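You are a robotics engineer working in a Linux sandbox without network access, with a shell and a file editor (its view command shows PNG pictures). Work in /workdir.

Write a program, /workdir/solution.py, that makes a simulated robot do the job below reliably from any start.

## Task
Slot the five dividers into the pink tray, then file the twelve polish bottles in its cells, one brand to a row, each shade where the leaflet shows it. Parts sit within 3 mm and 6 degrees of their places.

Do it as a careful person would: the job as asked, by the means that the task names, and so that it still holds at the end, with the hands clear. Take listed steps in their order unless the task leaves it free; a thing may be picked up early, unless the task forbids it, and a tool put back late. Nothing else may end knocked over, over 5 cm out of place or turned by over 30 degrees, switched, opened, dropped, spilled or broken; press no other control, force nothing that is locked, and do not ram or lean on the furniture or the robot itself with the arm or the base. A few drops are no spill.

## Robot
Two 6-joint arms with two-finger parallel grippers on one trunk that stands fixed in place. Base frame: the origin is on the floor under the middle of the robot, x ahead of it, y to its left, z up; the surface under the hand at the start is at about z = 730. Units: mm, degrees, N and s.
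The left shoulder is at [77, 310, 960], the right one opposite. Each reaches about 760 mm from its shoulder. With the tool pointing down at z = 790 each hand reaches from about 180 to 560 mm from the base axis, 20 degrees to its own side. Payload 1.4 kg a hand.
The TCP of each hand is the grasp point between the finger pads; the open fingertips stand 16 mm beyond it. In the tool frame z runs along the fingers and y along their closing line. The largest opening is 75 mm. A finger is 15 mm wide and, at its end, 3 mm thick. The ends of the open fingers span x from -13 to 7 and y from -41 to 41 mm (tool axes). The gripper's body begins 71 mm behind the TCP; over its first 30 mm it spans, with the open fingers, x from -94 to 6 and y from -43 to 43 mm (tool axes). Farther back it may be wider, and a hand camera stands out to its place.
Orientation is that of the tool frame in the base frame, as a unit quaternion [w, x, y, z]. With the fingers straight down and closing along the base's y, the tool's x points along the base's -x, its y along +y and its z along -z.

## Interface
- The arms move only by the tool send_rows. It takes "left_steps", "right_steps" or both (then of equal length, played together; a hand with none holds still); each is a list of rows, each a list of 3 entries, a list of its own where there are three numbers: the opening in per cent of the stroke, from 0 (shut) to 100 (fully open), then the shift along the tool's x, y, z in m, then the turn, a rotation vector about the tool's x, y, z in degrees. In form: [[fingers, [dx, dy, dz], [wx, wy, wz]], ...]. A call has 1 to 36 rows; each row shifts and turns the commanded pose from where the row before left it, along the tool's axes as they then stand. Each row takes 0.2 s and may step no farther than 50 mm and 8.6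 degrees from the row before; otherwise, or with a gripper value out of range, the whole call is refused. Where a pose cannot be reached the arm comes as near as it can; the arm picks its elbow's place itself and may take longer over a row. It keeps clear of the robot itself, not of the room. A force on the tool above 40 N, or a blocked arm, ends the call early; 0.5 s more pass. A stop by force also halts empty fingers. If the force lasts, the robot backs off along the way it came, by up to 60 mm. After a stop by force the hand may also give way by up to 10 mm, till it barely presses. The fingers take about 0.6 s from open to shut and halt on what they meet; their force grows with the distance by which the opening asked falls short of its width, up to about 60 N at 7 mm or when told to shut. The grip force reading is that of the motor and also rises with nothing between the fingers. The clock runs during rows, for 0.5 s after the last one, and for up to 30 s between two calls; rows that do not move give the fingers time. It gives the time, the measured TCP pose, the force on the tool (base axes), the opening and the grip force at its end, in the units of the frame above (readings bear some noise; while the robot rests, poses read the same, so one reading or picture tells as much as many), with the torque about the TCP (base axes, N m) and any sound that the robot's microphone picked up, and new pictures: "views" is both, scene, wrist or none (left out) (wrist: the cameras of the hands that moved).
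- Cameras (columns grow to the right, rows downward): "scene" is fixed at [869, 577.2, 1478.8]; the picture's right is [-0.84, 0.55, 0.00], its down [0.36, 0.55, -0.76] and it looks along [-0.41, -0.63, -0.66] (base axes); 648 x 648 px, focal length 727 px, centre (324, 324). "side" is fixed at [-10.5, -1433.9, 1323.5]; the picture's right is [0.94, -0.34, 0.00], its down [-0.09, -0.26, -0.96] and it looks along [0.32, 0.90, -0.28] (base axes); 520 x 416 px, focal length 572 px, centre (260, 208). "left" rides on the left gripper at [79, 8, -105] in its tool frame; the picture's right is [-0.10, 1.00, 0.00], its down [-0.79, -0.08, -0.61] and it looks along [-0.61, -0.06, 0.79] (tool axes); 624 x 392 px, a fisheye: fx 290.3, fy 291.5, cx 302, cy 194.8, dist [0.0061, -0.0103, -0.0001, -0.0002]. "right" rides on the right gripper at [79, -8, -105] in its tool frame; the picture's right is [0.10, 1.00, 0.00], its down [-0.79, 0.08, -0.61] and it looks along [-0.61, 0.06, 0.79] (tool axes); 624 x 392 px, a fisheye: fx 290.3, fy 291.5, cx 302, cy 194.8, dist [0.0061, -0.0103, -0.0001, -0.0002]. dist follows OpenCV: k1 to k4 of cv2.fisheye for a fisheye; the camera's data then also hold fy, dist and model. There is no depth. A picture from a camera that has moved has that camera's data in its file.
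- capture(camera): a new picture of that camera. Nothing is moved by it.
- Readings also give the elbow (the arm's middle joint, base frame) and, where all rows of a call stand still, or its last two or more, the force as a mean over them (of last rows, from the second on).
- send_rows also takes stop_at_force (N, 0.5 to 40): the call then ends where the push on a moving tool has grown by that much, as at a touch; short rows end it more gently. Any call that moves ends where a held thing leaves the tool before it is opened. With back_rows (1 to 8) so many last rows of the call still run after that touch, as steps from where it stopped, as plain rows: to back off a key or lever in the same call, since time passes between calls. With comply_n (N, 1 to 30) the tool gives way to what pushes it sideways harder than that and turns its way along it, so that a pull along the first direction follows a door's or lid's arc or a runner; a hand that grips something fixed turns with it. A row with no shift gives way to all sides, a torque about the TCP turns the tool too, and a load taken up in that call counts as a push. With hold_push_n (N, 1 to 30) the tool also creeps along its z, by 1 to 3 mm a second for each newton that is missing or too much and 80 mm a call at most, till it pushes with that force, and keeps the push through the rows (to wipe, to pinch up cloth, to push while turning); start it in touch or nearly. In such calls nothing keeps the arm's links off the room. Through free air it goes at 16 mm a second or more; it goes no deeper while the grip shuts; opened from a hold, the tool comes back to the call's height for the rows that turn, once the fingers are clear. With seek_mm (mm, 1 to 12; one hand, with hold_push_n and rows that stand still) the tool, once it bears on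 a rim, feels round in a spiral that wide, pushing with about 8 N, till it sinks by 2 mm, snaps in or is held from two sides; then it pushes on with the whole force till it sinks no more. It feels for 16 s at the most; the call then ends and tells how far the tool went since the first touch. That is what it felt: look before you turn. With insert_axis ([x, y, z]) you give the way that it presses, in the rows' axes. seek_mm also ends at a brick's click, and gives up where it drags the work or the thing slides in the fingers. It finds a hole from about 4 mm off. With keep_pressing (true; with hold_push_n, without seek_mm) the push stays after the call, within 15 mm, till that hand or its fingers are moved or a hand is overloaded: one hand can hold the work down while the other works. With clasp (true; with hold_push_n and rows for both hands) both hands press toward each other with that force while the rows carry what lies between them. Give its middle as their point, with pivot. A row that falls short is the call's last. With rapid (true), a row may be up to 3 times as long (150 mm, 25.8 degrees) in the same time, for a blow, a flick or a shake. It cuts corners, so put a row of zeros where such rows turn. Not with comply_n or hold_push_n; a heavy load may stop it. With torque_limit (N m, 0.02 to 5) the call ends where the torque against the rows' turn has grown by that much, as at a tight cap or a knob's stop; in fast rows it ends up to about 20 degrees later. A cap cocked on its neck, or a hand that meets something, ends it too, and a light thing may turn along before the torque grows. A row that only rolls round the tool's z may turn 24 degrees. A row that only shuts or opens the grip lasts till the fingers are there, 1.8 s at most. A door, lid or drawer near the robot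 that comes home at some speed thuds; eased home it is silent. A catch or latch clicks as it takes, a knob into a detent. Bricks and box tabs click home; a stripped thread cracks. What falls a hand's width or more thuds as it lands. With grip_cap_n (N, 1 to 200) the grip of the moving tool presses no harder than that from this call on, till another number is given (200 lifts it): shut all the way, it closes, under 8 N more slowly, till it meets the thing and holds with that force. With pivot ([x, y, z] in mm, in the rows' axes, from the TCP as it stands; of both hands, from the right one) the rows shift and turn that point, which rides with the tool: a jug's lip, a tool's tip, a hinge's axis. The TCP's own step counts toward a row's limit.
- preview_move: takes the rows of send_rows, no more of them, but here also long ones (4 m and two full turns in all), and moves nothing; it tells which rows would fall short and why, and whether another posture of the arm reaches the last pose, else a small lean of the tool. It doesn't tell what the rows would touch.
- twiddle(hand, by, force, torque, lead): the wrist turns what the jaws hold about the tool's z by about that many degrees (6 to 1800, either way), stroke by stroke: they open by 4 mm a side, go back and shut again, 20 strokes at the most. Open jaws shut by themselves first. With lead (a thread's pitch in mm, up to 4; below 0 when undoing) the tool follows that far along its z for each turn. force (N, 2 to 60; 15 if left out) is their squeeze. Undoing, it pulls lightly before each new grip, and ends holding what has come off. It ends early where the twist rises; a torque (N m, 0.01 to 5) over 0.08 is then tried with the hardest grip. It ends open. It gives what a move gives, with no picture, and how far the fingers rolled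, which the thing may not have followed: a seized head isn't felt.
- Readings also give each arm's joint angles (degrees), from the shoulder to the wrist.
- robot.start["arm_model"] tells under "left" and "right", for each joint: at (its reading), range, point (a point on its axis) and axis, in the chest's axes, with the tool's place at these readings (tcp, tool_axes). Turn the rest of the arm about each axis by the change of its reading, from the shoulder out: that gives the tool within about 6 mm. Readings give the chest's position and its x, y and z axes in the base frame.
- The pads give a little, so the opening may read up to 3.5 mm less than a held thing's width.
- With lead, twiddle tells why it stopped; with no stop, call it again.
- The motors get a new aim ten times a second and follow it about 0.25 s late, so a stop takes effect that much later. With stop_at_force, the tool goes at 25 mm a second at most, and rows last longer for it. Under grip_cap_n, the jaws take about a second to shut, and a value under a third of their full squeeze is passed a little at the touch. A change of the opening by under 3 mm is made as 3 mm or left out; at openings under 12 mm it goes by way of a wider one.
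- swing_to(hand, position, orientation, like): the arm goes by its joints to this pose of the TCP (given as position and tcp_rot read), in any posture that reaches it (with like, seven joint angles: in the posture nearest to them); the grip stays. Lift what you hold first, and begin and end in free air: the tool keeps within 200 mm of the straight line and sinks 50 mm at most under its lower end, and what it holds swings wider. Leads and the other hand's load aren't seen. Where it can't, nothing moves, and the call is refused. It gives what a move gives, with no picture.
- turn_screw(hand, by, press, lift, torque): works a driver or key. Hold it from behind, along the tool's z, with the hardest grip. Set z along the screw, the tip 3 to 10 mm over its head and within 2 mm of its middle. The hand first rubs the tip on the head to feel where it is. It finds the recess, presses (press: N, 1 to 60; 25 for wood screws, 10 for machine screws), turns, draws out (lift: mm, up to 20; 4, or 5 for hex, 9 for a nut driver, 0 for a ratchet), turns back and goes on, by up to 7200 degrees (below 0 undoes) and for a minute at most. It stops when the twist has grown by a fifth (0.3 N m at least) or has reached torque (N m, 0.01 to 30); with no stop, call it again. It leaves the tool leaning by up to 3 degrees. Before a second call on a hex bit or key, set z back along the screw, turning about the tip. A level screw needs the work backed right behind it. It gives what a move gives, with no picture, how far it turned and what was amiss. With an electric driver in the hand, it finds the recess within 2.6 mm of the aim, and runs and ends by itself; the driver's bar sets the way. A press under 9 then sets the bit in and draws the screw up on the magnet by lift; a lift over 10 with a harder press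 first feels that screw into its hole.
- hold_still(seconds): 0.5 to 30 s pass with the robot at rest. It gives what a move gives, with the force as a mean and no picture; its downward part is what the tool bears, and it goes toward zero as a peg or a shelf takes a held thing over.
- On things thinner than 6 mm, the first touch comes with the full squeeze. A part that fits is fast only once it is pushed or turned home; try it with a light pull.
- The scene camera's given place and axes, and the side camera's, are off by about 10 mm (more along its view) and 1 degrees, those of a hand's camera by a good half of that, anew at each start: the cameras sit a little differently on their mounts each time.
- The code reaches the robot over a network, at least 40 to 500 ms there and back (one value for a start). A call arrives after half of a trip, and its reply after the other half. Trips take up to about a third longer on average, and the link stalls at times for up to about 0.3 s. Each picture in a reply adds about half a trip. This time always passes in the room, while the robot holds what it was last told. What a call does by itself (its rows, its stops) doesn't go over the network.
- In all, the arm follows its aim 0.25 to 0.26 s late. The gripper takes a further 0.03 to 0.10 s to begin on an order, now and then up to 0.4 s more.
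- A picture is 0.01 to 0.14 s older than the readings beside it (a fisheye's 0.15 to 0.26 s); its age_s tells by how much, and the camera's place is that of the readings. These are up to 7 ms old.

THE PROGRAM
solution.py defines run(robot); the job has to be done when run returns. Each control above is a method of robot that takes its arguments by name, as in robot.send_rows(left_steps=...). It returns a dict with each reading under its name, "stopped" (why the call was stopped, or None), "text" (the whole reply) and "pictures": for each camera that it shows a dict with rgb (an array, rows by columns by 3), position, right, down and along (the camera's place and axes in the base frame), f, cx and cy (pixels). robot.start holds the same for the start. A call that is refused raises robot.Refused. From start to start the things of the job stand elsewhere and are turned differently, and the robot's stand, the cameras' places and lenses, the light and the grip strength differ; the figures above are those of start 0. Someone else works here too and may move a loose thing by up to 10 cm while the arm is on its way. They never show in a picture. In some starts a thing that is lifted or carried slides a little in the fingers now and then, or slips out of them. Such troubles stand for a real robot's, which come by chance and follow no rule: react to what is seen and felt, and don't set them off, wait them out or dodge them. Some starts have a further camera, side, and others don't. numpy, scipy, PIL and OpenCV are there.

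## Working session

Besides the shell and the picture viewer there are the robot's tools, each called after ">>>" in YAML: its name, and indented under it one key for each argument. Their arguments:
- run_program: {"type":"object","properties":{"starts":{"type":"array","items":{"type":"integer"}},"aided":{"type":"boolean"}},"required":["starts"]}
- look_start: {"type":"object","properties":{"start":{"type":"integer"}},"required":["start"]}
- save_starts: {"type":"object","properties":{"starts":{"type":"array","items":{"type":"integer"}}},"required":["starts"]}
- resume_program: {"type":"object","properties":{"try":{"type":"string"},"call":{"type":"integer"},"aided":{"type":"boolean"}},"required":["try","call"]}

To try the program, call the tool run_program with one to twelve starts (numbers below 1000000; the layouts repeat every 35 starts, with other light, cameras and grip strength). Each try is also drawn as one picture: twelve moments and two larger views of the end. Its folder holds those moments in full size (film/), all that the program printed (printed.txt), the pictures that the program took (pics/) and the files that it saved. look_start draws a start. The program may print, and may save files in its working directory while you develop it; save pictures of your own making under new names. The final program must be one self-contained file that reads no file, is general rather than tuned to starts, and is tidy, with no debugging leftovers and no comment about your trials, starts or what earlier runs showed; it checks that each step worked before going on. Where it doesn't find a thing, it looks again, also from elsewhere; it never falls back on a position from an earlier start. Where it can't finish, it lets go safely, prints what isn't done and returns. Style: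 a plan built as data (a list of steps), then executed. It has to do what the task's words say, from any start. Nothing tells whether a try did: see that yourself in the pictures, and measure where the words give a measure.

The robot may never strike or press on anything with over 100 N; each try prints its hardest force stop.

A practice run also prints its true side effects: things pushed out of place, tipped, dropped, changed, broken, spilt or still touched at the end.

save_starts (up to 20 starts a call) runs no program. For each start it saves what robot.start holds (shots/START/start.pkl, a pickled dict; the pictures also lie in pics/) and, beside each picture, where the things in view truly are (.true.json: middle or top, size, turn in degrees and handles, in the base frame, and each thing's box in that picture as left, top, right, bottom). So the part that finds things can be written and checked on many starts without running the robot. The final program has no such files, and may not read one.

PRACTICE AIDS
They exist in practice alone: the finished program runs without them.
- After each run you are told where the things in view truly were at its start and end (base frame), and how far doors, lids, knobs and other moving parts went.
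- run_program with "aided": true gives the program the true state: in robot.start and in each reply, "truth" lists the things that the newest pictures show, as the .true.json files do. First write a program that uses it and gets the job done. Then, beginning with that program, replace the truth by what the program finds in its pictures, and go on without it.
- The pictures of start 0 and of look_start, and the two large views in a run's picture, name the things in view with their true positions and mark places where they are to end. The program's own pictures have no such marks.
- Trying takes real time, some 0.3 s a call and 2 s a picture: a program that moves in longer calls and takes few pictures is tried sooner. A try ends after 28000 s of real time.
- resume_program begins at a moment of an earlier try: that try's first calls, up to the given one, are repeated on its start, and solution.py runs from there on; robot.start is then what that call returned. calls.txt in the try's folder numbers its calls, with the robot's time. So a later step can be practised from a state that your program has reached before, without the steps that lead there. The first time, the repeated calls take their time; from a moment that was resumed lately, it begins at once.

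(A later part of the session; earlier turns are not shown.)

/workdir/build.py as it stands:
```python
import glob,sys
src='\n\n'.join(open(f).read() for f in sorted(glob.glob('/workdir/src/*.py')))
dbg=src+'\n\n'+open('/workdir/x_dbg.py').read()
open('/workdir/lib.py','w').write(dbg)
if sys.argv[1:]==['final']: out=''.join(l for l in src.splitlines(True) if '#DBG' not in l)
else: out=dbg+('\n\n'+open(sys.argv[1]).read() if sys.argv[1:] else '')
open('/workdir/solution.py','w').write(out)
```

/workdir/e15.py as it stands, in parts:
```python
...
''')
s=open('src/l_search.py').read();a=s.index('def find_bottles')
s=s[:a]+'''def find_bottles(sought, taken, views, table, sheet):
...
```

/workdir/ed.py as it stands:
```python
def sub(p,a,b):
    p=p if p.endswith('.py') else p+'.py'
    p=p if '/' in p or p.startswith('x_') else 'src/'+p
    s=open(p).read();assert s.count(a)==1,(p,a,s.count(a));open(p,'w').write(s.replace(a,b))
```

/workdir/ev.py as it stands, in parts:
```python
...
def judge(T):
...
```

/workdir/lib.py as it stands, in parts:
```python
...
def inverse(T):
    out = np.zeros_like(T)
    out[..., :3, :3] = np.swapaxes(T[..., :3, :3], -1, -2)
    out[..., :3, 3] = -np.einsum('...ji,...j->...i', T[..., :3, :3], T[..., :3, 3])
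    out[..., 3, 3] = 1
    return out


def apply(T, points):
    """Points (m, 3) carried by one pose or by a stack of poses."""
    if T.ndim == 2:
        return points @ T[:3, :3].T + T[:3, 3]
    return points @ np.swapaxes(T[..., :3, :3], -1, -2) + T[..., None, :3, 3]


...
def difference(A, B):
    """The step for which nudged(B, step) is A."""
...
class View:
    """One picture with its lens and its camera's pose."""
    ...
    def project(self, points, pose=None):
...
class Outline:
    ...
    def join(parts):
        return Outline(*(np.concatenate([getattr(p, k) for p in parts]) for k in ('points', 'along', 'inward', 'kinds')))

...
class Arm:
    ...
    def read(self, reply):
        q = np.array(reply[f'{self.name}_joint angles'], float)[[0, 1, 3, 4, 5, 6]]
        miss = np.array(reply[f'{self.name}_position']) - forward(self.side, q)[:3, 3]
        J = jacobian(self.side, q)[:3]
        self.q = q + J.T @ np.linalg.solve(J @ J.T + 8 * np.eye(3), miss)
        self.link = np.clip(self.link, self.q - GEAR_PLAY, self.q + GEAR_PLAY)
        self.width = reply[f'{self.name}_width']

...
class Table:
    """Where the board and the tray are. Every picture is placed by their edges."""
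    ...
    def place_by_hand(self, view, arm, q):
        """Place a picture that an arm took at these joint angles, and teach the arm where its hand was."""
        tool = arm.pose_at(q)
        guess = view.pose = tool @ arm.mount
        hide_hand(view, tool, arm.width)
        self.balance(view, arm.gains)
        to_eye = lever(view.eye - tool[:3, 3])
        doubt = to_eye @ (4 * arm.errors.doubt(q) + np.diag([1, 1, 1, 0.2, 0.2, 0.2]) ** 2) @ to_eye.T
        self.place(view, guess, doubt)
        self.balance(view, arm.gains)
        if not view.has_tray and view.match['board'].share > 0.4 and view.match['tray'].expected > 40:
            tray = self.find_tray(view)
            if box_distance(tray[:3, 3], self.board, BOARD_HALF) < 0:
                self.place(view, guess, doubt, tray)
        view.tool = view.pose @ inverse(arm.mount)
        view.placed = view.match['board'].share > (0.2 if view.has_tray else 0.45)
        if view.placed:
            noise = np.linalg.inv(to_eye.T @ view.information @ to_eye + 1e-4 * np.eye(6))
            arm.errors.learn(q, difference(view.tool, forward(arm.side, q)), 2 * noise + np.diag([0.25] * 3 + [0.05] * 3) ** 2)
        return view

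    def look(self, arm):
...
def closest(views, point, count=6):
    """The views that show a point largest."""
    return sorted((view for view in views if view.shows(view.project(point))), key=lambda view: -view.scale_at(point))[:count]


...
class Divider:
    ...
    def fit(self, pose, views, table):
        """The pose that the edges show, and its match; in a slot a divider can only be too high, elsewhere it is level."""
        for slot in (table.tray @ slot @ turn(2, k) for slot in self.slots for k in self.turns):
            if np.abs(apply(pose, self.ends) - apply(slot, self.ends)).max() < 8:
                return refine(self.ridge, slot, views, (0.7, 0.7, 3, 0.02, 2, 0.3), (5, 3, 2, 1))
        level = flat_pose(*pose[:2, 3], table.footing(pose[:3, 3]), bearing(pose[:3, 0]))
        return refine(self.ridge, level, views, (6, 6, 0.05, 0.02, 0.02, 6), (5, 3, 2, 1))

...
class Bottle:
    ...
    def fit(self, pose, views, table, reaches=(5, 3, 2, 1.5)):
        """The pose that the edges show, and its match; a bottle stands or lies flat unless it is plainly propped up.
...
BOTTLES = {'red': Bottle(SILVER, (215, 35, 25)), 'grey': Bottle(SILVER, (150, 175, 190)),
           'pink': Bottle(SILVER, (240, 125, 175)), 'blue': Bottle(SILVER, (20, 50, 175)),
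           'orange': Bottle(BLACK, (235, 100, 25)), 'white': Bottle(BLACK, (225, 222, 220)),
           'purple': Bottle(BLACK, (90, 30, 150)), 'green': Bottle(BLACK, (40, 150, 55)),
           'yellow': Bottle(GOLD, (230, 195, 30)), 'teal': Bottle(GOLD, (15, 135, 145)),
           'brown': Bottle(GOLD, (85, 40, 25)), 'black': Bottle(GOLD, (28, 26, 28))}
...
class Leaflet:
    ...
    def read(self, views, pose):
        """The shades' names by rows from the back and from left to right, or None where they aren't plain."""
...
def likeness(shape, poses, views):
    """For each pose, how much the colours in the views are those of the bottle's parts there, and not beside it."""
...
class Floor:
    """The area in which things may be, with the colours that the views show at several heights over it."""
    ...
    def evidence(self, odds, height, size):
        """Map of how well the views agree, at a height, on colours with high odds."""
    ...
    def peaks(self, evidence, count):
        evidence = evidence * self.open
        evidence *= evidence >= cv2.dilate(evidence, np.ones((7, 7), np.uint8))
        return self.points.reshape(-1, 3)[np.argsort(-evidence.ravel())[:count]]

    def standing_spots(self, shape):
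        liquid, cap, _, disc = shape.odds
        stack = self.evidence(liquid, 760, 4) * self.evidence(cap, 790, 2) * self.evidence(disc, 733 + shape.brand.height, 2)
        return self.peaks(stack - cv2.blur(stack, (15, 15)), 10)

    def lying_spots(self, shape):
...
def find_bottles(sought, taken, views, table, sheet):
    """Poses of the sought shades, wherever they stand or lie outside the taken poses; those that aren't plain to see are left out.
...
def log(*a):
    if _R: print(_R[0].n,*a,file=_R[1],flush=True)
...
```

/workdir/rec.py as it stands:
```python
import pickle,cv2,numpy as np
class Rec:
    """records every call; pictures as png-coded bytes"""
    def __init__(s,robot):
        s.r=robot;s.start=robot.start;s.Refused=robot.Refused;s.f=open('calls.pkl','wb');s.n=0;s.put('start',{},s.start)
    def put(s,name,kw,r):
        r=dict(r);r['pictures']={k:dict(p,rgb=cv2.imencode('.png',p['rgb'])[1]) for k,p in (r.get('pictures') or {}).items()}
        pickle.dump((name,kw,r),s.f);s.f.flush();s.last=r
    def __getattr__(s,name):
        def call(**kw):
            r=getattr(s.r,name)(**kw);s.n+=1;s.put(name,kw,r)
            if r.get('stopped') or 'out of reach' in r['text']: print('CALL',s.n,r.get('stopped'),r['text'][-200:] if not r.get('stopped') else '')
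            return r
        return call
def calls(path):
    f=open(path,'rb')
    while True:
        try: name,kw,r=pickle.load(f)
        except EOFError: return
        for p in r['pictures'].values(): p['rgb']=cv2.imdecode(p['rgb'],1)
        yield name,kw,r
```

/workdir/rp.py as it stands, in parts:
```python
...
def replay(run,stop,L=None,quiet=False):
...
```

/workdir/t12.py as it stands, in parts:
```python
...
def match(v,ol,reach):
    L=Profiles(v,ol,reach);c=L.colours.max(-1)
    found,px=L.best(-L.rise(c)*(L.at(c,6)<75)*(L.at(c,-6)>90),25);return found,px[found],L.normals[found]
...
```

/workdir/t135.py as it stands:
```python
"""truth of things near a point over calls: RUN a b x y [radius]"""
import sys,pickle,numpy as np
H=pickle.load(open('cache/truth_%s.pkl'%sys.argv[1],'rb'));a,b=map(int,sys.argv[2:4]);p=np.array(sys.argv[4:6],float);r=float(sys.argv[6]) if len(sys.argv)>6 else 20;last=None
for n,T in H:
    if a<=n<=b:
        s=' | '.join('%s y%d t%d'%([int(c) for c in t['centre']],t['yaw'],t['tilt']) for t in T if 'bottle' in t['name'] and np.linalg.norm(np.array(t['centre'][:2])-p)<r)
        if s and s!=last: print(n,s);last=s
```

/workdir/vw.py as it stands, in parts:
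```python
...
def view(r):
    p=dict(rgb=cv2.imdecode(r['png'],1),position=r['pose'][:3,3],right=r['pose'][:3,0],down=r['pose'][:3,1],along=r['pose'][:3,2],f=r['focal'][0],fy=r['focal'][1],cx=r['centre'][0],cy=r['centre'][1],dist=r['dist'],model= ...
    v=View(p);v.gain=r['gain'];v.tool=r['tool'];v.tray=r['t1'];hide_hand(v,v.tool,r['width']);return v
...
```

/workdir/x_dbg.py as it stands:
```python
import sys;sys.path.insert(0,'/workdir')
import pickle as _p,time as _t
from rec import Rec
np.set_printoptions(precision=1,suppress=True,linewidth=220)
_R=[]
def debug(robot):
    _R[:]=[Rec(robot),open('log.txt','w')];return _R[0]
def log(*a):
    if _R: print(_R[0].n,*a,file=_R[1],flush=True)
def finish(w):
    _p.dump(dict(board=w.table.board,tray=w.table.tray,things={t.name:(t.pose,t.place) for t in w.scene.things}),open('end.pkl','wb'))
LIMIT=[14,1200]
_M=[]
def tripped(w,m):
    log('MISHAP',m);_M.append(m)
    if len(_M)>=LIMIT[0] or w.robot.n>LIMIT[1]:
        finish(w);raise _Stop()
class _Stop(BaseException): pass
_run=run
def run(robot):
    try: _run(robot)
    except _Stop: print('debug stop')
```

```bash
cd /workdir; export OMP_NUM_THREADS=1 OPENBLAS_NUM_THREADS=1; cat > t145.py <<'E'
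import sys,rp,numpy as np,cv2,pickle
run='036_start378'
L=rp.own(run);F=L.find_bottles;got=[]
def fb(*a):
    r=F(*a);got.append((a,r,fb.all,dict(fb.sc)));return r
L.find_bottles=fb
w=rp.replay(run,209,L,True)
ims=[]
for a,r,al,sc in got:
    print({k:round(float(v),2) for k,v in sc.items()})
    for s,n,p in sorted([x for x in al if x[1]=='pink'],key=lambda x:-x[0])[:4]: print('  %.3f'%s,p[:3,3],p[:3,2])
    P=got[-1][1]['pink'];sh=L.BOTTLES['pink'];vs=L.closest(a[2],P[:3,3]+40*L.Z)
    print('  at truth',L.likeness(sh,P[None],a[2]),sh.fit(P,vs,a[3])[1].share)
    row=[]
    for v in vs[:6]:
        c=v.project(P[:3,3]+40*L.Z).astype(int);im=np.clip(v.rgb*v.gain,0,255).astype(np.uint8)
        row.append(cv2.resize(cv2.getRectSubPix(im,(110,110),(float(c[0]),float(c[1]))),(220,220)))
    ims.append(np.hstack(row+[row[0]*0]*(6-len(row))))
cv2.imwrite('z_pink.png',np.vstack(ims)[...,::-1])
E
python3 t145.py
```

```text
Trouble: the pink is not where it was
Trouble: the pink is not where it was
{'orange': 0.44, 'purple': 0.39, 'brown': 0.38, 'green': 0.38, 'black': 0.36, 'red': 0.34, 'blue': 0.34, 'teal': 0.29, 'yellow': 0.22, 'grey': 0.19, 'white': 0.14, 'pink': 0.11}
  0.113 [459.4 252.9 745.5] [-0.8  0.6 -0. ]
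  0.099 [561.8 236.4 744.5] [ 0.8  0.5 -0.1]
  0.092 [436.9 240.9 745.5] [-0.1  1.  -0. ]
  0.091 [608.6 273.9 745.5] [ 0.8 -0.7 -0. ]
  at truth [0.3] 0.5319693094629157
{'pink': 0.08}
  0.105 [460.8 253.2 745.5] [-0.8  0.6 -0. ]
  0.091 [424.9 244.  745.5] [ 0.2  1.  -0. ]
  0.089 [462.3 266.  745.5] [-1.   0.2 -0. ]
  0.083 [409.3 272.  745.5] [ 1. -0. -0.]
  at truth [0.3] 0.5628571428571428
{'pink': 0.21}
  0.213 [ 519.1 -323.8  736. ] [-0. -0.  1.]
  0.048 [431.  264.2 730. ] [ 0. -0.  1.]
  0.031 [548.3 234.8 730. ] [ 0. -0.  1.]
  0.028 [459.3 340.8 730. ] [ 0. -0.  1.]
  at truth [0.4] 0.5817174515235457
```

View /workdir/z_pink.png

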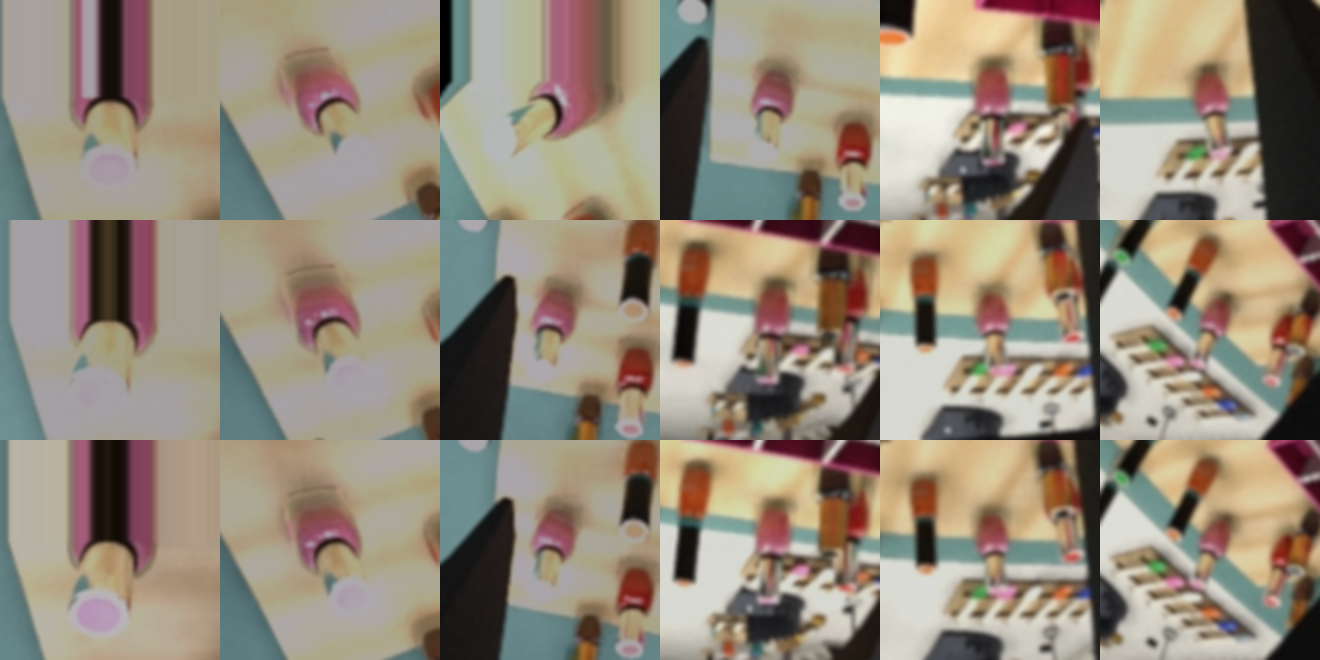

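```bash
cd /workdir; sed -n 1,106p src/j_bottle.py; sed -n 200,240p src/j_bottle.py; cat t53.py
```

```text
# ----------------------------------------------------------------- bottles

LIQUID_HEIGHT = 24.0


def perceived(colours):
    """Lab values of colours, with lightness counting half."""
    flat = np.float32(np.clip(colours, 0, 255) / 255).reshape(-1, 1, 3)
    return cv2.cvtColor(flat, cv2.COLOR_RGB2Lab).reshape(np.shape(colours)) * np.float32([0.5, 1, 1])


PALETTE = perceived(grid(*[np.arange(4, 256, 8)] * 3))


def palette_index(colours):
    levels = np.clip(colours, 0, 255).astype(np.int32) >> 3
    return levels[..., 0] << 10 | levels[..., 1] << 5 | levels[..., 2]


def tone(colour, lights, wood=(0,), glare=(0,), tolerance=7.0):
    """For each palette entry, its likeness to a colour in several lights, with mirrored wood and glare on it."""
    light, wood, glare = grid(lights, wood, glare).T[..., None]
    looks = perceived((light * np.array(colour) + wood * WOOD_COLOUR) * (1 - glare) + 235 * glare)
    apart = np.min([np.square(PALETTE - look).sum(1) for look in looks], 0)
    return np.float32(1 / (1 + apart / (2 * tolerance ** 2)) ** 2)


GROUND = np.max([tone(WOOD_COLOUR, (0.7, 0.85, 1, 1.15, 1.3), tolerance=4), tone(MAT_COLOUR, (0.7, 0.85, 1, 1.2), tolerance=3),
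                 tone((235, 230, 225), (0.7, 0.85, 1, 1.1), tolerance=4), tone((235, 65, 155), (0.5, 0.7, 0.9, 1.1))], 0)


def hull_points(profile, squareness=2.0, depth=1.0):
    """Points round a convex body, from its half widths at several heights and the shape of its section."""
    circle = heading(np.arange(4, 360, 9.0))[:, :2]
    section = circle / np.linalg.norm(circle, squareness, axis=1, keepdims=True) * [depth, 1]
    return np.vstack([np.c_[half * section, np.full(len(section), z)] for z, half in profile])


def silhouettes(parts, eye, spacing=2.0):
    """The edges of stacked convex parts that can be seen from the eye; glass hides nothing."""
    sight = unit(40 * Z - eye)
    across = unit(np.cross(sight, X if abs(sight[2]) > 0.7 else Z))
    axes = np.stack([across, np.cross(sight, across), sight], 1)

    def flat(points):
        seen = (points - eye) @ axes
        return seen[:, :2] / seen[:, 2:] * np.linalg.norm(40 * Z - eye)

    lines, covers = [], []
    for kind in sorted(parts, key=lambda kind: abs(np.clip(eye[2], *parts[kind][[0, -1], 2]) - eye[2]) - (kind == 'glass')):
        order = cv2.convexHull(np.float32(flat(parts[kind])), returnPoints=False).ravel()
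        loop = parts[kind][np.r_[order, order[0]]]
        corners = flat(loop)
        sides = np.diff(corners, axis=0)
        run = np.r_[0, np.cumsum(np.linalg.norm(sides, axis=1))]
        at = np.linspace(0, run[-1], int(run[-1] / spacing), endpoint=False)
        points = np.stack([np.interp(at, run, loop[:, k]) for k in range(3)], 1)
        line = Outline(points, unit(np.roll(points, -1, 0) - np.roll(points, 1, 0)), unit(points.mean(0) - points),
                       np.full(len(points), kind))
        for normals, limits in covers:
            line = line.only((flat(line.points) @ normals.T - limits).max(1, initial=-1) > 1)
        lines.append(line)
        if kind != 'glass':
            normals = unit(sides[:, ::-1] * [1, -1])
            covers.append((normals, (normals * corners[:-1]).sum(1)))
    return Outline.join(lines)


class Brand:
    """The make of a bottle: its size, its droop when it lies, the white ring on its top, its parts and their colours."""

    def __init__(self, size, turns, droop, ring, parts, tones):
        self.half, self.height, self.droop = np.array(size[:2]) / 2, size[2], droop
        self.turns, self.parts, self.tones = turns, parts, tones
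        self.neck, self.width = parts['cap'][0, 2], 2 * parts['cap'][0, 0]
        circle = heading(np.arange(0, 360, 18.0))
        self.ring = Outline(ring[0] * circle + ring[1] * Z, np.cross(Z, circle), -circle, np.full(len(circle), 'ring'))
        marks = [np.vstack([grid([16, 24, 31], [0.7 * self.half[0]], [-50, 0, 50], [0.06]),
                            grid([16, 28], [self.half[1] + 3], [-90, 90], [-0.06])]),
                 grid(self.neck + np.array([5, 15, 25]), [self.width / 2], [-40, 0, 40], [0.035 * ('cap' in tones)]),
                 grid([self.neck - 2], [self.width / 2], [-50, 0, 50], [0.06 * ('collar' in tones)]),
                 grid([self.height], [3], [0, 120, 240], [0.07])]
        self.marks, self.mark_parts = np.vstack(marks), np.repeat(range(len(marks)), [len(part) for part in marks])
        girth = self.half[1] * (1.12 if 'glass' in parts else 1)
        self.solids = [Solid.upright((girth, girth), 0, self.neck - 3, girth),
                       Solid.upright((self.width / 2,) * 2, self.neck - 3, self.height, self.width / 2)]

    def standing_grips(self):
        azimuth, tilt = grid(np.arange(0, 360, 10), [-20, -10, 0, 10, 20, 28, 35, 41, 47, 53]).T
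        poses = pinch((self.height - 12) * Z, azimuth, tilt, 11)
        return Grips(poses, poses, np.full(len(poses), self.width), np.abs(tilt - 15) / 15)

    def lying_grips(self):
        """Pinches on the cap or the body of a bottle that lies with its x downward; the fingertips alone reach a far one."""
        rolls, caps = [-24, -12, 0, 12, 24], [self.height - 12, self.neck + 12]
        usual = grid([*caps, 28, 17, 7], [-1, 1], rolls, np.r_[-50:41:10, 45, 49, 53], [7, 2], [0], [13])
        by_the_foot = grid([17, 7], [1], rolls, [45, 49, 53, 56], [2], [5], [13])
        from_the_side = grid(caps, [-1, 1], [-39, -35, 35, 39], np.arange(-20, 41, 10), [2], [0], [7])
        height, flip, roll, tilt, beyond, lift, play = np.vstack([usual, by_the_foot, from_the_side]).T
        on_cap = height > self.neck
        poses = pinch(np.c_[-lift, 0 * lift, height], 90 - 90 * flip + roll, tilt + 90 * flip, beyond)
        cost = np.abs(roll) / 8 + (7 - beyond + lift + 13 - play) / 2 + ~on_cap * (2 + (28 - height) / 10)
        grips = Grips(poses, poses, np.where(on_cap, self.width, 2 * self.half[1]), cost, play)
        return grips[~on_cap | (clearance(carried(poses, hand_balls(0, self.width)), self.solids[:1]) > 0)]


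        lines = Profiles(view, outline.placed(pose), 0)
        looks = cv2.blur(perceived(lines.colours), (1, 5))
        step = np.linalg.norm(lines.rise(looks, 1) + lines.rise(looks, 2), axis=-1)[:, 0] / 2
        ridge = np.linalg.norm(lines.at(looks, 0) - (lines.at(looks, 3) + lines.at(looks, -3)) / 2, axis=-1)[:, 0]
        edge = np.hypot(step, ridge)
        glass = lines.shown[:, 0] & (outline.kinds == 'glass') & (outline.points[:, 2] < 18)
        liquid = lines.shown[:, 0] & (outline.kinds == 'liquid')
        return (edge / (edge + 3))[glass].sum() / max(glass.sum(), 10) + 0.1 * step[liquid].sum() / max(liquid.sum(), 10)

    def fit_faces(self, pose, views):
        """The pose of a standing bottle, turned as the views show its flat faces, and the weight of these views."""
        yaws, middle = np.arange(0, self.turns[1], 6.0), apply(pose, LIQUID_HEIGHT * Z)
        scores, total = np.zeros(len(yaws)), 0.0
        for view in views:
            own, match = refine(self, pose, [view], (0.7, 0.7, 0.05, 0.02, 0.02, 0.02), (1.5, 1))
            shown = view.shows(view.project(apply(own, self.brand.parts['glass']))).mean()
            weight = (match.share > 0.35) * (shown * min(view.scale_at(middle), 2) * unit(view.eye - middle)[2]) ** 2
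            scores += weight * np.array([self.face_score(own @ turn(2, yaw), view) for yaw in yaws])
            total += weight
        fine = np.arange(0, self.turns[1], 0.25)
        smooth = np.exp(-0.5 * (wrap(fine[:, None] - yaws, self.turns[1]) / 7.5) ** 2) @ scores
        return pose @ turn(2, wrap(fine[smooth.argmax()], self.turns[1])), total

    def outline(self, eye, spacing):
        outline = silhouettes({kind: part for kind, part in self.brand.parts.items() if kind != 'glass'}, eye, spacing)
        if unit(eye - self.brand.height * Z)[2] < 0.25:
            return outline
        return Outline.join([outline.only(outline.points[:, 2] < self.brand.height - 2), self.brand.ring])

    def match_edges(self, view, pose, reach):
        outline = self.outline(apply(inverse(pose), view.eye), max(2.0, 2.5 / view.scale_at(pose[:3, 3])))
        outline = outline.only(box_distance(apply(pose, outline.points), view.tray, np.r_[TRAY_HALF, TRAY_HEIGHT + 4]) > 0)
        lines = Profiles(view, outline.placed(pose), max(reach, 1.5))
        index, looks = palette_index(lines.colours), perceived(lines.colours)
        like = np.full(index.shape, 0.2, np.float32)
        for kind, likeness in self.tones.items():
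            like[outline.kinds == kind] = likeness[index[outline.kinds == kind]]
        inside, outside = np.maximum(lines.at(like, 3), lines.at(like, 5)), lines.at(like, -4)
        step = np.linalg.norm(lines.rise(looks), axis=-1) * np.sqrt(inside) * (inside >= outside)
        white = lines.colours.min(-1)
        ridge = 0.2 * (lines.at(white, 0) - np.maximum(lines.at(white, -4), lines.at(white, 4))) * np.sqrt(lines.at(like, 6))
from t48 import *
for s in map(int,sys.argv[1:]):
    tb,V,A,T=survey(s);TT=truths(s);V=V[:-1];[setattr(v,'tray',tb.tray) for v in V];lf=LEAFLET.find(V,tb.board);t0=time.time()
    F=find_bottles({k:[] for k in BOTTLES},[],V,tb,lf);out=[]
    for n,B in BOTTLES.items():
        if n not in F: out.append('!!'+n+' none');continue
        c=apply(F[n],B.brand.height/2*Z);sc=find_bottles.sc[n]
        nxt=max([a for a,m,p in find_bottles.all if m==n and min(np.linalg.norm((p-o)@[0,0,24,1]) for o in F.values())>20]+[0])
        tilt=np.degrees(np.arccos(F[n][2,2]))
        if n=='black': out.append('black %.2f/%.2f t%.0f'%(sc,nxt,tilt));continue
        t=TT[n];err=np.linalg.norm(c-t['c'])
        if err>3 or t['tilt']>2 or sc<2.2*nxt or tilt>3: out.append('%s%s %.2f/%.2f e%.1f t%.0f/%d'%('!!' if err>6 else '',n,sc,nxt,err,tilt,t['tilt']))
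    print(s,'%.0fs'%(time.time()-t0),'min %.2f'%min(find_bottles.sc.values()),' | '.join(out),flush=True)
```

```bash
cd /workdir; export OMP_NUM_THREADS=1 OPENBLAS_NUM_THREADS=1; df -h . | tail -1; cat src/b_view.py | sed -n 1,75p; cat > t146.py <<'E'
"""cache the survey of runs: views, board, tray, sheet, found poses, truth"""
import sys,glob,os,rp,numpy as np,pickle
from rec import calls
class Got(BaseException): pass
for d in sorted(sum([glob.glob('runs/%s'%a) for a in sys.argv[1:]],[])):
    run=d[5:]
    if os.path.exists(f'cache/sv_{run}.pkl'): continue
    L=rp.own(run);F=L.find_bottles;got={}
    def fb(sought,taken,views,table,sheet):
        r=F(sought,taken,views,table,sheet)
        got.update(views=[dict(v.__dict__,match=None,rgb=np.uint8(v.rgb)) for v in views],board=table.board,tray=table.tray,sheet=sheet,found=r);raise rp.End()
    L.find_bottles=fb
    rp.replay(run,99,L,True)
    got['truth']=next(calls(d+'/calls.pkl'))[2].get('truth')
    pickle.dump(got,open(f'cache/sv_{run}.pkl','wb'));print(run,len(got['views']),len(got['found']),flush=True)
E
(python3 t146.py '03[24]_start*' '036_start35*' > o1.txt 2>&1 & python3 t146.py '03[35]_start*' '036_start37*' > o2.txt 2>&1; wait); cat o1.txt o2.txt
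```

```text
/dev/vda        252G   15G   67G  18% /
# ------------------------------------------------------------------ views

CAMERA_AXES = ('right', 'down', 'along')


class View:
    """One picture with its lens and its camera's pose."""

    def __init__(self, picture):
        self.rgb = np.ascontiguousarray(picture['rgb'])
        self.pose = frame(picture['position'], *(picture[k] for k in CAMERA_AXES))
        self.focal = np.array([picture['f'], picture.get('fy', picture['f'])])
        self.centre = np.array([picture['cx'], picture['cy']])
        self.dist = picture['dist'] if picture.get('model') == 'fisheye' else None
        self.gain = np.ones(3, np.float32)
        self.clear = np.zeros(self.rgb.shape[:2], np.uint8)
        self.clear[2:-2, 2:-2] = 1
        if self.dist is not None:
            rows, columns = np.ogrid[:self.rgb.shape[0], :self.rgb.shape[1]]
            self.clear[np.hypot(columns - self.centre[0], rows - self.centre[1]) > 1.05 * self.focal[0]] = 0

    @property
    def eye(self):
        return self.pose[:3, 3]

    def moved(self, T):
        view = copy.copy(self)
        view.pose, view.tray = T @ self.pose, T @ self.tray
        return view

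    def project(self, points, pose=None):
        pose = self.pose if pose is None else pose
        d = (points - pose[:3, 3]) @ pose[:3, :3]
        if self.dist is None:
            scale = 1 / np.maximum(d[..., 2], 1e-3)
        else:
            r = np.maximum(np.hypot(d[..., 0], d[..., 1]), 1e-9)
            angle = np.minimum(np.arctan2(r, d[..., 2]), 1.6)
            a2, k = angle * angle, self.dist
            scale = angle * (1 + a2 * (k[0] + a2 * (k[1] + a2 * (k[2] + a2 * k[3])))) / r
        return self.centre + self.focal * d[..., :2] * scale[..., None]

    def lookup(self, image, pixels, mode=cv2.INTER_LINEAR):
        """Values of an image of this view's size at pixels (..., 2); zero outside it."""
        flat = pixels.reshape(-1, 2).astype(np.float32)
        count = len(flat)
        padded = np.zeros((max(1, -(-count // 1024)) * 1024, 2), np.float32)
        padded[:count] = flat
        values = cv2.remap(image, padded.reshape(-1, 1024, 2), None, mode)
        return values.reshape((-1,) + image.shape[2:])[:count].reshape(pixels.shape[:-1] + image.shape[2:])

    def colours(self, pixels):
        return self.lookup(self.rgb, pixels).astype(np.float32) * self.gain

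    def shows(self, pixels):
        return self.lookup(self.clear, pixels, cv2.INTER_NEAREST) > 0

    def blank(self, bodies):
        """Mark the parts of the picture that convex bodies cover."""
        covered = np.zeros_like(self.clear)
        for points in bodies:
            cv2.fillConvexPoly(covered, cv2.convexHull(self.project(points).round().astype(np.int32)), 1)
        self.clear = self.clear * (cv2.dilate(covered, np.ones((3, 3), np.uint8)) == 0)

    def scale_at(self, point):
        """Pixels per millimetre at a point."""
        return self.focal[0] / np.linalg.norm(point - self.eye, axis=-1)


@dataclass
class Outline:
    """Points on a model's edges, the edges' directions, and the side on which the model lies."""
    points: np.ndarray
    along: np.ndarray
    inward: np.ndarray
032_start362 12 12
032_start363 12 12
032_start364 12 12
032_start366 12 12
032_start367 12 12
032_start369 12 12
034_start367 12 12
034_start377 12 12
034_start380 12 12
034_start382 12 12
034_start383 12 12
034_start384 12 12
036_start352 12 12
036_start353 12 12
036_start354 12 12
033_start367 12 12
033_start370 12 12
033_start373 12 12
033_start374 12 12
033_start375 12 12
033_start376 12 12
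035_start350 12 12
035_start351 12 12
035_start356 12 12
035_start358 12 12
035_start365 12 12
035_start380 12 12
036_start371 12 12
036_start372 12 12
036_start378 12 12
```

```bash
cd /workdir; export OMP_NUM_THREADS=1 OPENBLAS_NUM_THREADS=1; cat > sv2.py <<'E'
import pickle,glob,numpy as np,lib as L
ORDER=['red','grey','pink','blue','orange','white','purple','green','yellow','teal','brown']
def runs(): return sorted(f[9:-4] for f in glob.glob('cache/sv_0*.pkl'))
def load(run):
    g=pickle.load(open(f'cache/sv_{run}.pkl','rb'));V=[]
    for d in g['views']:
        v=L.View.__new__(L.View);v.__dict__.update(d);V.append(v)
    tb=L.Table(None);tb.board,tb.tray=g['board'],g['tray']
    B=[t for t in g['truth'] if 'bottle' in t['name']]
    F={n:L.apply(p,L.BOTTLES[n].middle) for n,p in g['found'].items()}
    T={}
    if len(B)==11:
        a=np.array([t['centre'][:2] for t in B]);b=np.array([F[n][:2] for n in ORDER])
        ok=np.linalg.norm(b-a-np.median(b-a,0),axis=1)<25
        ca,cb=a[ok].mean(0),b[ok].mean(0);u,s,vt=np.linalg.svd((a[ok]-ca).T@(b[ok]-cb));R=u@vt
        T={n:(np.r_[(np.array(t['centre'][:2])-ca)@R+cb,t['centre'][2]],t['tilt']) for n,t in zip(ORDER,B)}
    return tb,V,g['sheet'],g['found'],T
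E
cat > t147.py <<'E'
from sv2 import *
import cv2,sys
res={}
for run in runs()[int(sys.argv[1])::2]:
    tb,V,sheet,F,T=load(run);fl=L.Floor(V,tb.board,sheet)
    T=dict(T,black=(L.apply(F['black'],36*L.Z),0 if F['black'][2,2]>.99 else 90))
    for n,(c,tilt) in T.items():
        if abs(tilt)>5: continue
        sh=L.BOTTLES[n];liquid,cap,collar,disc=sh.odds;h=733+sh.brand.height
        li,ca,di=fl.evidence(liquid,760,4),fl.evidence(cap,790,2),fl.evidence(disc,h,2)
        if 'cap' not in sh.tones: co=fl.evidence(collar,780,4)
        else: co=ca
        hp=lambda s:s-cv2.blur(s,(15,15))
        th=lambda s:cv2.morphologyEx(s,cv2.MORPH_TOPHAT,np.ones((11,11),np.uint8))
        for k,m in dict(now=hp(li*ca*di),soft=hp(li*ca*(di+.1)),col=hp(li*co*di),colsoft=hp(li*co*(di+.1)),top=th(li)*ca*(di+.1),topcol=th(li)*co*(di+.1),topcol3=th(li)*co*(di+.3),topcol0=th(li)*co*di).items():
            d=np.linalg.norm(fl.peaks(m,40)[:,:2]-c[:2],axis=1)
            res.setdefault(k,[]).append((int(np.argmax(d<8)) if (d<8).any() else 99,run[-3:]+n))
for k,r in res.items(): print(k,len(r),[x for x in sorted(r,reverse=True)[:7] if x[0]>0])
E
(python3 t147.py 0 > o1.txt 2>&1 & python3 t147.py 1 > o2.txt 2>&1; wait); cat o1.txt o2.txt
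```

```text
now 159 [(99, '367yellow'), (99, '367red'), (99, '367pink'), (99, '367green'), (99, '367brown'), (99, '362white'), (99, '362black')]
soft 159 [(99, '367yellow'), (99, '367red'), (99, '367pink'), (99, '367green'), (99, '367brown'), (99, '362white'), (99, '362black')]
col 159 [(99, '367yellow'), (99, '367pink'), (99, '367green'), (99, '367brown'), (99, '362white'), (99, '362black'), (99, '354purple')]
colsoft 159 [(99, '367yellow'), (99, '367red'), (99, '367pink'), (99, '367green'), (99, '367brown'), (99, '362white'), (99, '362black')]
top 159 [(99, '372white'), (99, '367yellow'), (99, '367red'), (99, '367pink'), (99, '367green'), (99, '367brown'), (99, '362white')]
topcol 159 [(99, '372white'), (99, '367yellow'), (99, '367red'), (99, '367pink'), (99, '367green'), (99, '367brown'), (99, '362white')]
topcol3 159 [(99, '372white'), (99, '367yellow'), (99, '367red'), (99, '367pink'), (99, '367green'), (99, '367brown'), (99, '362white')]
topcol0 159 [(99, '372white'), (99, '367yellow'), (99, '367pink'), (99, '367green'), (99, '367brown'), (99, '362white'), (99, '362black')]
now 161 [(99, '376white'), (11, '378pink'), (5, '376pink'), (3, '382pink'), (3, '363pink'), (2, '370pink'), (1, '384pink')]
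soft 161 [(99, '376white'), (99, '363blue'), (10, '378pink'), (4, '376pink'), (2, '382pink'), (2, '370pink'), (2, '363pink')]
col 161 [(99, '376white'), (5, '378pink'), (1, '376pink'), (1, '376blue'), (1, '371red'), (1, '371grey'), (1, '363pink')]
colsoft 161 [(99, '376white'), (4, '378pink'), (2, '376pink'), (1, '384red'), (1, '380grey'), (1, '378red'), (1, '377blue')]
top 161 [(99, '376white'), (1, '378pink'), (1, '376pink')]
topcol 161 [(99, '376white'), (1, '384red'), (1, '378red'), (1, '378pink'), (1, '376blue'), (1, '371red'), (1, '371grey')]
topcol3 161 [(99, '376white'), (2, '378pink'), (2, '371red'), (2, '358red'), (1, '384red'), (1, '380red'), (1, '380blue')]
topcol0 161 [(99, '376white'), (1, '378pink'), (1, '376blue'), (1, '371red'), (1, '371grey'), (1, '358red')]
```

```bash
cd /workdir; export OMP_NUM_THREADS=1 OPENBLAS_NUM_THREADS=1; rm cache/sv_032_start367.pkl; cat > t148.py <<'E'
from sv2 import *
import cv2,sys
for run in runs():
    tb,V,sheet,F,T=load(run)
    for n,(c,tilt) in T.items():
        m=L.apply(F[n],L.BOTTLES[n].middle);e=np.linalg.norm(m-c);ft=np.degrees(np.arccos(F[n][2,2]))
        if e>4 or abs(ft-abs(tilt))>15: print(run,n,'truth',c.round(0),tilt,'found',m.round(0),'%.0f'%ft,'err %.1f'%e)
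E
python3 t148.py; python3 t147.py 0 | cut -c1-200
```

```text
032_start362 red truth [ 728. -163.  746.] 91 found [ 732. -166.  745.] 91 err 4.8
034_start382 red truth [ 629. -162.  748.] 88 found [ 632. -163.  745.] 91 err 4.4
036_start378 pink truth [ 519. -324.  776.] 0 found [428. 277. 745.] 91 err 609.4
036_start378 white truth [ 408. -372.  778.] 0 found [ 409. -373.  772.] 0 err 6.1
now 159 [(99, '376white'), (99, '362white'), (99, '362black'), (11, '378pink'), (5, '376pink'), (3, '382pink'), (2, '370pink')]
soft 159 [(99, '376white'), (99, '362white'), (99, '362black'), (10, '378pink'), (4, '376pink'), (2, '382pink'), (2, '370pink')]
col 159 [(99, '376white'), (99, '362white'), (99, '362black'), (5, '378pink'), (1, '376pink'), (1, '376blue'), (1, '371red')]
colsoft 159 [(99, '376white'), (99, '362white'), (99, '362black'), (4, '378pink'), (2, '376pink'), (1, '384red'), (1, '380grey')]
top 159 [(99, '376white'), (99, '362white'), (99, '362black'), (1, '378pink'), (1, '376pink')]
topcol 159 [(99, '376white'), (99, '362white'), (99, '362black'), (1, '384red'), (1, '378red'), (1, '378pink'), (1, '376blue')]
topcol3 159 [(99, '376white'), (99, '362white'), (99, '362black'), (2, '378pink'), (2, '371red'), (2, '358red'), (1, '384red')]
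topcol0 159 [(99, '376white'), (99, '362white'), (99, '362black'), (1, '378pink'), (1, '376blue'), (1, '371red'), (1, '371grey')]
```

```bash
cd /workdir; export OMP_NUM_THREADS=1 OPENBLAS_NUM_THREADS=1; cat > t149.py <<'E'
from sv2 import *
import cv2,sys
np.set_printoptions(precision=2,suppress=True,linewidth=200)
ims=[]
for run,n in (('033_start376','white'),('032_start362','white'),('032_start362','black'),('036_start378','white'),('036_start372','white')):
    tb,V,sheet,F,T=load(run);fl=L.Floor(V,tb.board,sheet);sh=L.BOTTLES[n];P=F[n];c=P[:3,3]
    i=np.unravel_index(np.linalg.norm(fl.points[...,:2]-c[:2],axis=-1).argmin(),fl.open.shape)
    liquid,cap,collar,disc=sh.odds;h=733+sh.brand.height
    E=[fl.evidence(liquid,760,4),fl.evidence(cap,790,2),fl.evidence(disc,h,2)]
    vs=L.closest(V,c+40*L.Z)
    print(run,n,c,L.apply(L.inverse(tb.board),c),[float('%.2f'%e[i]) for e in E],'like',L.likeness(sh,P[None],V),sh.fit(P,vs,tb)[1].share,np.linalg.norm(fl.standing_spots(sh)[:,:2]-c[:2],axis=1).min())
    row=[]
    for v in vs[:6]:
        p=v.project(c+40*L.Z).astype(int);im=np.clip(v.rgb*v.gain,0,255).astype(np.uint8)
        row.append(cv2.resize(cv2.getRectSubPix(im,(110,110),(float(p[0]),float(p[1]))),(200,200)))
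    ims.append(np.hstack(row+[row[0]*0]*(6-len(row))))
cv2.imwrite('z_w.png',np.vstack(ims)[...,::-1])
E
python3 t149.py
```

```text
033_start376 white [ 143.7  -294.53  730.  ] [ -56.06 -323.9    -6.  ] [0.47, 0.65, 0.46] like [0.48] 0.4937888198757764 8.132805077132982
032_start362 white [ 393.96 -347.12  730.  ] [-108.04 -323.12   -6.  ] [0.39, 0.56, 0.46] like [0.46] 0.5271317829457365 7.382595081687427
032_start362 black [346.57 112.   736.  ] [-155.43  136.     -0.  ] [0.33, 0.19, 0.26] like [0.51] 0.6768558951965066 8.12572815465369
036_start378 white [ 408.63 -372.65  730.  ] [ -65.37 -288.65   -6.  ] [0.42, 0.55, 0.44] like [0.32] 0.4980544747081712 4.693071844012787
036_start372 white [ 334.87 -279.93  730.  ] [ -19.13 -331.93   -6.  ] [0.45, 0.72, 0.5] like [0.52] 0.5807692307692308 4.868778811626755
```

```bash
cd /workdir; export OMP_NUM_THREADS=1 OPENBLAS_NUM_THREADS=1; cat > e25.py <<'E'
from ed import sub
sub('l_search','''        stack = self.evidence(liquid, 760, 4) * self.evidence(cap, 790, 2) * self.evidence(disc, 733 + shape.brand.height, 2)
        return self.peaks(stack - cv2.blur(stack, (15, 15)), 10)
''','''        body = cv2.morphologyEx(self.evidence(liquid, 760, 4), cv2.MORPH_TOPHAT, np.ones((13, 13), np.uint8))
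        return self.peaks(body * self.evidence(cap, 790, 2) * (self.evidence(disc, 733 + shape.brand.height, 2) + 0.1), 10)
''')
sub('f_table','''        view.tool = view.pose @ inverse(arm.mount)
        view.placed = view.match['board'].share > (0.2 if view.has_tray else 0.45)
        if view.placed:
''','''        view.placed = view.match['board'].share > (0.2 if view.has_tray else 0.45)
        if not view.placed and np.linalg.norm(difference(view.pose, guess)[:3]) > 4:
            view.pose = guess
        view.tool = view.pose @ inverse(arm.mount)
        if view.placed:
''')
E
python3 e25.py; python3 build.py; cat > t150.py <<'E'
from sv2 import *
import sys,time
for run in runs()[int(sys.argv[1])::2]:
    tb,V,sheet,F0,T=load(run);t0=time.time()
    F=L.find_bottles({k:[] for k in L.BOTTLES},[],V,tb,sheet);out=[]
    T=dict(T,black=(L.apply(F0['black'],36*L.Z),np.degrees(np.arccos(F0['black'][2,2]))))
    for n,(c,tilt) in T.items():
        if n not in F: out.append('!!'+n+' none');continue
        e=np.linalg.norm(L.apply(F[n],L.BOTTLES[n].middle)-c);ft=np.degrees(np.arccos(F[n][2,2]));sc=L.find_bottles.sc[n]
        nxt=max([a for a,m,p in L.find_bottles.all if m==n and min(np.linalg.norm((p-o)@[0,0,24,1]) for o in F.values())>20]+[0])
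        if e>4 or abs(ft-abs(tilt))>15 or sc<2*nxt: out.append('%s %.2f/%.2f e%.1f t%.0f/%.0f'%(n,sc,nxt,e,ft,tilt))
    print(run,'%.0fs'%(time.time()-t0),'min %.2f'%min(L.find_bottles.sc.values()),' | '.join(out),flush=True)
E
(python3 t150.py 0 > o1.txt 2>&1 & python3 t150.py 1 > o2.txt 2>&1; wait); cat o1.txt o2.txt
```

```text
032_start362 25s min 0.23 red 0.29/0.07 e4.8 t91/91
032_start364 16s min 0.21 
032_start369 25s min 0.21 
033_start370 25s min 0.14 white 0.14/0.08 e0.7 t0/0
033_start374 9s min 0.19 
033_start376 9s min 0.19 
034_start377 9s min 0.20 
034_start382 17s min 0.23 red 0.23/0.07 e4.4 t91/88
034_start384 17s min 0.24 
035_start351 27s min 0.24 
035_start358 18s min 0.22 
035_start380 25s min 0.27 
036_start353 16s min 0.24 
036_start371 18s min 0.20 
036_start378 16s min 0.14 white 0.14/0.07 e6.1 t0/0
032_start363 18s min 0.19 brown 0.23/0.12 e0.5 t90/90
032_start366 18s min 0.12 white 0.12/0.10 e0.7 t0/0
033_start367 15s min 0.22 
033_start373 17s min 0.28 
033_start375 24s min 0.16 
034_start367 15s min 0.22 
034_start380 26s min 0.26 
034_start383 25s min 0.20 
035_start350 9s min 0.18 
035_start356 25s min 0.15 white 0.15/0.10 e0.5 t0/0
035_start365 9s min 0.23 
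036_start352 25s min 0.20 brown 0.23/0.12 e0.3 t90/90
036_start354 25s min 0.22 black 0.28/0.18 e0.0 t0/0
036_start372 9s min 0.30 
```

```bash
cd /workdir; export OMP_NUM_THREADS=1 OPENBLAS_NUM_THREADS=1; grep -n "brown" runs/036_start371/log.txt | cut -c1-140 | tail -14; python3 t135.py 036_start371 0 999 627 -124 30 | tail -5; python3 t135.py 036_start371 450 999 476 68 25;  grep -n "blue" runs/036_start378/log.txt | cut -c1-140 | tail -12; python3 t135.py 036_start378 0 999 517 192 30 | tail -5;python3 t135.py 036_start378 0 999 554 -130 25; ls t1[0-3]*.py | tr '\n' ' '; head -3 t1[0-3]*.py | grep -B1 '"""' | cut -c1-150
```

```text
436:485 faces brown -18.5 weight 2.0 3
438:491 recognise brown [ 0.   0.1 -0.   0.  -0.  -0. ] 0.78 337
439:491 faces brown -19.3 weight 2.5 4
441:493 recognise brown [-0.  -0.1  0.   0.  -0.  -0. ] 0.80 432
442:493 faces brown -19.5 weight 2.5 5
444:495 recognise brown [-0.   0.1  0.   0.   0.  -0. ] 0.82 526
445:495 faces brown -19.5 weight 2.5 6
446:495 MOVE brown right 4.0 grip [-3.9 -0.7 63. ] [ 0.8  0.1 -0.6] to [476.   48.4 740. ] [0. 0. 1.]
448:500 recognise brown [-0.2  0.2  0.  -0.  -0.  -0. ] 0.63 81
449:501 take brown miss [ 1.3 -0.6 -0.1  0.1  0.4 -0.2] q [ 21.1  58.1  73.6   7.1 112.2  19.7]
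458:510 recognise brown [ 0.  -0.1 -0.1  0.1 -0.1 -0. ] 0.71 59
459:510 DONE is_seated brown [1.2 0.4]
511:568 recognise brown [0.2 0.  0.  0.  0.  0. ] 0.77 206
546:603 recognise brown [ 0.  -0.1  0.  -0.  -0.   0. ] 0.75 202
0 [627, -124, 772] y156 t0
503 [628, -124, 806] y156 t0
504 [474, 67, 831] y175 t0
506 [475, 67, 776] y176 t0
508 [476, 68, 776] y176 t0
9:28 found blue (array([495.5, 173.1, 776. ]), array([-0., -0.,  1.]))
141:172 recognise blue [ 0.6 -0.2 -0.   0.   0.   0. ] 0.64 252
158:208 recognise blue [-0.   0.1  0.   0.  -0.   0. ] 0.65 252
174:214 DONE is_standing blue [325.5   0.5]
255:299 recognise blue [ 0.7 -0.5 -0.  -0.   0.   0. ] 0.46 332
256:299 faces blue -79.0 weight 5.9 3
257:299 MOVE blue left 8.0 grip [-3.9  0.7 71. ] [ 0.8 -0.1 -0.6] to [ 533.8 -152.1  740. ] [0. 0. 1.]
259:303 recognise blue [-0.2 -0.2  0.   0.   0.  -0. ] 0.61 103
260:304 take blue miss [-0.7 -0.1  1.1  0.3 -0.1 -0.3] q [  0.2  54.2  73.1  54.2  38.1 -84.3]
281:325 recognise blue [-0.5  0.5 -0.4  0.4  0.  -0. ] 0.49 81
282:325 DONE is_seated blue [0.3 0.2]
470:534 recognise blue [-0.4 -0.8 -0.  -0.  -0.   0. ] 0.70 240
0 [517, 192, 776] y8 t0
305 [517, 192, 776] y8 t1
306 [516, 192, 811] y8 t1
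307 [554, -132, 824] y87 t1
309 [556, -132, 780] y87 t0
311 [558, -132, 829] y87 t0
312 [555, -131, 780] y87 t0
314 [557, -130, 836] y87 t0
315 [555, -129, 780] y87 t0
317 [556, -130, 834] y87 t0
318 [556, -129, 780] y87 t0
320 [562, -134, 848] y87 t1
321 [554, -130, 780] y87 t0
t10.py t100.py t101.py t102.py t103.py t104.py t105.py t106.py t107.py t108.py t109.py t11.py t110.py t111.py t112.py t113.py t113b.py t114.py t115.py t116.py t117.py t118.py t12.py t120.py t121.py t122.py t123.py t124.py t125.py t126.py t13.py t130.py t131.py t132.py t133.py t134.py t135.py t136.py ==> t101.py <==
"""examine groups of lying bottles: joint against reconciled"""
--
==> t102.py <==
"""examine groups: plain fit against local search"""
--
==> t103.py <==
"""examine groups: plain fit against local search"""
--
==> t104.py <==
"""survey sightings of a run: t104 RUN lastcall names"""
--
==> t105.py <==
"""held things: believed centre against truth, by camera-placed hand poses; t105 RUN a b [calls to draw]"""
--
==> t106.py <==
"""per carry: truth of the held thing in the (camera-placed) tool frame relative to the planned hold"""
--
==> t109.py <==
"""joint lens check over close tray views"""
--
==> t110.py <==
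"""held short dividers relative to the tray: believed against truth (from the long dividers)"""
--
==> t111.py <==
"""held divider fit, old against new, from the nominal hold"""
--
==> t113.py <==
"""convergence of the view fit: extra passes from the stored result"""
--
==> t113b.py <==
"""convergence of the view fit: extra passes from the stored result"""
--
==> t114.py <==
"""recovery of a held bottle's slide from one picture"""
--
==> t115.py <==
"""candidates for a held bottle's slide; cached for offline choice"""
--
==> t118.py <==
"""tray estimate through the first views of a run"""
--
==> t120.py <==
"""a held bottle: the planned hold and the fitted one; t120 RUN calls"""
--
==> t121.py <==
"""commanded against reached joints per glide; t121 RUN a b"""
--
==> t122.py <==
"""collect first held views of upright bottles with the true centre (tray frame by the dividers)"""
--
==> t125.py <==
"""final believed offsets against true ones, in the tray's frame"""
--
==> t126.py <==
"""misses of takes, in world height and radial direction, by reach"""
--
==> t132.py <==
"""first tours of recorded runs through the current placement"""
--
==> t135.py <==
"""truth of things near a point over calls: RUN a b x y [radius]"""
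--
==> t136.py <==
"""held-bottle fits with several slide guesses against the truth"""
```

```bash
cd /workdir; export OMP_NUM_THREADS=1 OPENBLAS_NUM_THREADS=1; cat > t151.py <<'E'
"""final yaw errors of faced bottles against the weight of their last face fit"""
import glob,pickle,re,numpy as np,os,sys
from ev import judge
rows=[]
names=['blue','pink','grey','red',0,0,0,0,'brown','teal','yellow']
for d in sorted(glob.glob('runs/03[1-9]_start*')+glob.glob('runs/04*_start*')):
    f='cache/truth_%s.pkl'%d[5:]
    if not os.path.exists(f): continue
    hist=pickle.load(open(f,'rb'));T=[]
    if not hist: continue
    for n,t in hist[::-1][:4]:
        T+=[x for x in t if 'centre' in x and not any(np.linalg.norm(np.array(x['centre'])-u['centre'])<8 and x['name']==u['name'] for u in T)]
    s=judge(T)
    if 'OUT' in s or '11b' not in s: continue
    W={m[0]:(float(m[1]),int(m[2])) for m in re.findall(r'faces (\w+) \S+ weight (\S+) (\d)',open(d+'/log.txt').read())}
    for n,e in zip(names[3::-1]+names[4:8]+names[:7:-1],s.split(': ')[1].split()):
        if n and n in W: rows.append((W[n][0],abs(float(re.match(r'[\d.]+/(-?\d+)',e)[1])),n in names[:4],d[5:]+n,W[n][1]))
w,e,s=[np.array([r[k] for r in rows]) for k in range(3)]
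for silver in (0,1):
  for a,b in ((0,3.5),(3.5,4.5),(4.5,6),(6,8),(8,11),(11,99)):
    k=(w>=a)&(w<b)&(s==silver)
    if k.any(): print(silver,a,b,k.sum(),'rms %.1f'%np.sqrt((e[k]**2).mean()),sorted(e[k])[::-1][:4])
print([r for r in rows if r[1]>=3])
E
python3 t151.py
```

```text
0 0 3.5 2 rms 3.6 [np.float64(5.0), np.float64(1.0)]
0 3.5 4.5 1 rms 1.0 [np.float64(1.0)]
0 4.5 6 4 rms 1.1 [np.float64(2.0), np.float64(1.0), np.float64(0.0), np.float64(0.0)]
0 6 8 20 rms 1.0 [np.float64(3.0), np.float64(2.0), np.float64(1.0), np.float64(1.0)]
0 8 11 33 rms 1.3 [np.float64(3.0), np.float64(3.0), np.float64(3.0), np.float64(2.0)]
0 11 99 39 rms 1.0 [np.float64(2.0), np.float64(2.0), np.float64(2.0), np.float64(2.0)]
1 0 3.5 3 rms 1.9 [np.float64(3.0), np.float64(1.0), np.float64(1.0)]
1 4.5 6 19 rms 1.7 [np.float64(4.0), np.float64(3.0), np.float64(3.0), np.float64(2.0)]
1 6 8 50 rms 1.5 [np.float64(6.0), np.float64(3.0), np.float64(3.0), np.float64(3.0)]
1 8 11 44 rms 1.3 [np.float64(3.0), np.float64(3.0), np.float64(3.0), np.float64(2.0)]
1 11 99 16 rms 0.9 [np.float64(2.0), np.float64(2.0), np.float64(1.0), np.float64(1.0)]
[(7.1, 3.0, True, '031_start355blue', 3), (7.1, 3.0, False, '031_start357brown', 3), (9.5, 3.0, False, '031_start359teal', 3), (10.1, 3.0, True, '031_start360pink', 3), (6.3, 3.0, True, '031_start368blue', 3), (3.4, 3.0, True, '032_start362grey', 6), (7.0, 6.0, True, '033_start367grey', 3), (10.8, 3.0, True, '033_start375red', 3), (8.1, 3.0, True, '033_start375blue', 3), (7.3, 3.0, True, '033_start376pink', 3), (9.9, 3.0, False, '034_start367teal', 3), (4.6, 3.0, True, '034_start377grey', 3), (4.6, 3.0, True, '035_start350red', 3), (8.8, 3.0, False, '035_start350yellow', 3), (6.3, 3.0, True, '036_start354grey', 3), (2.5, 5.0, False, '036_start371brown',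 6), (5.9, 4.0, True, '036_start378blue', 3)]
```

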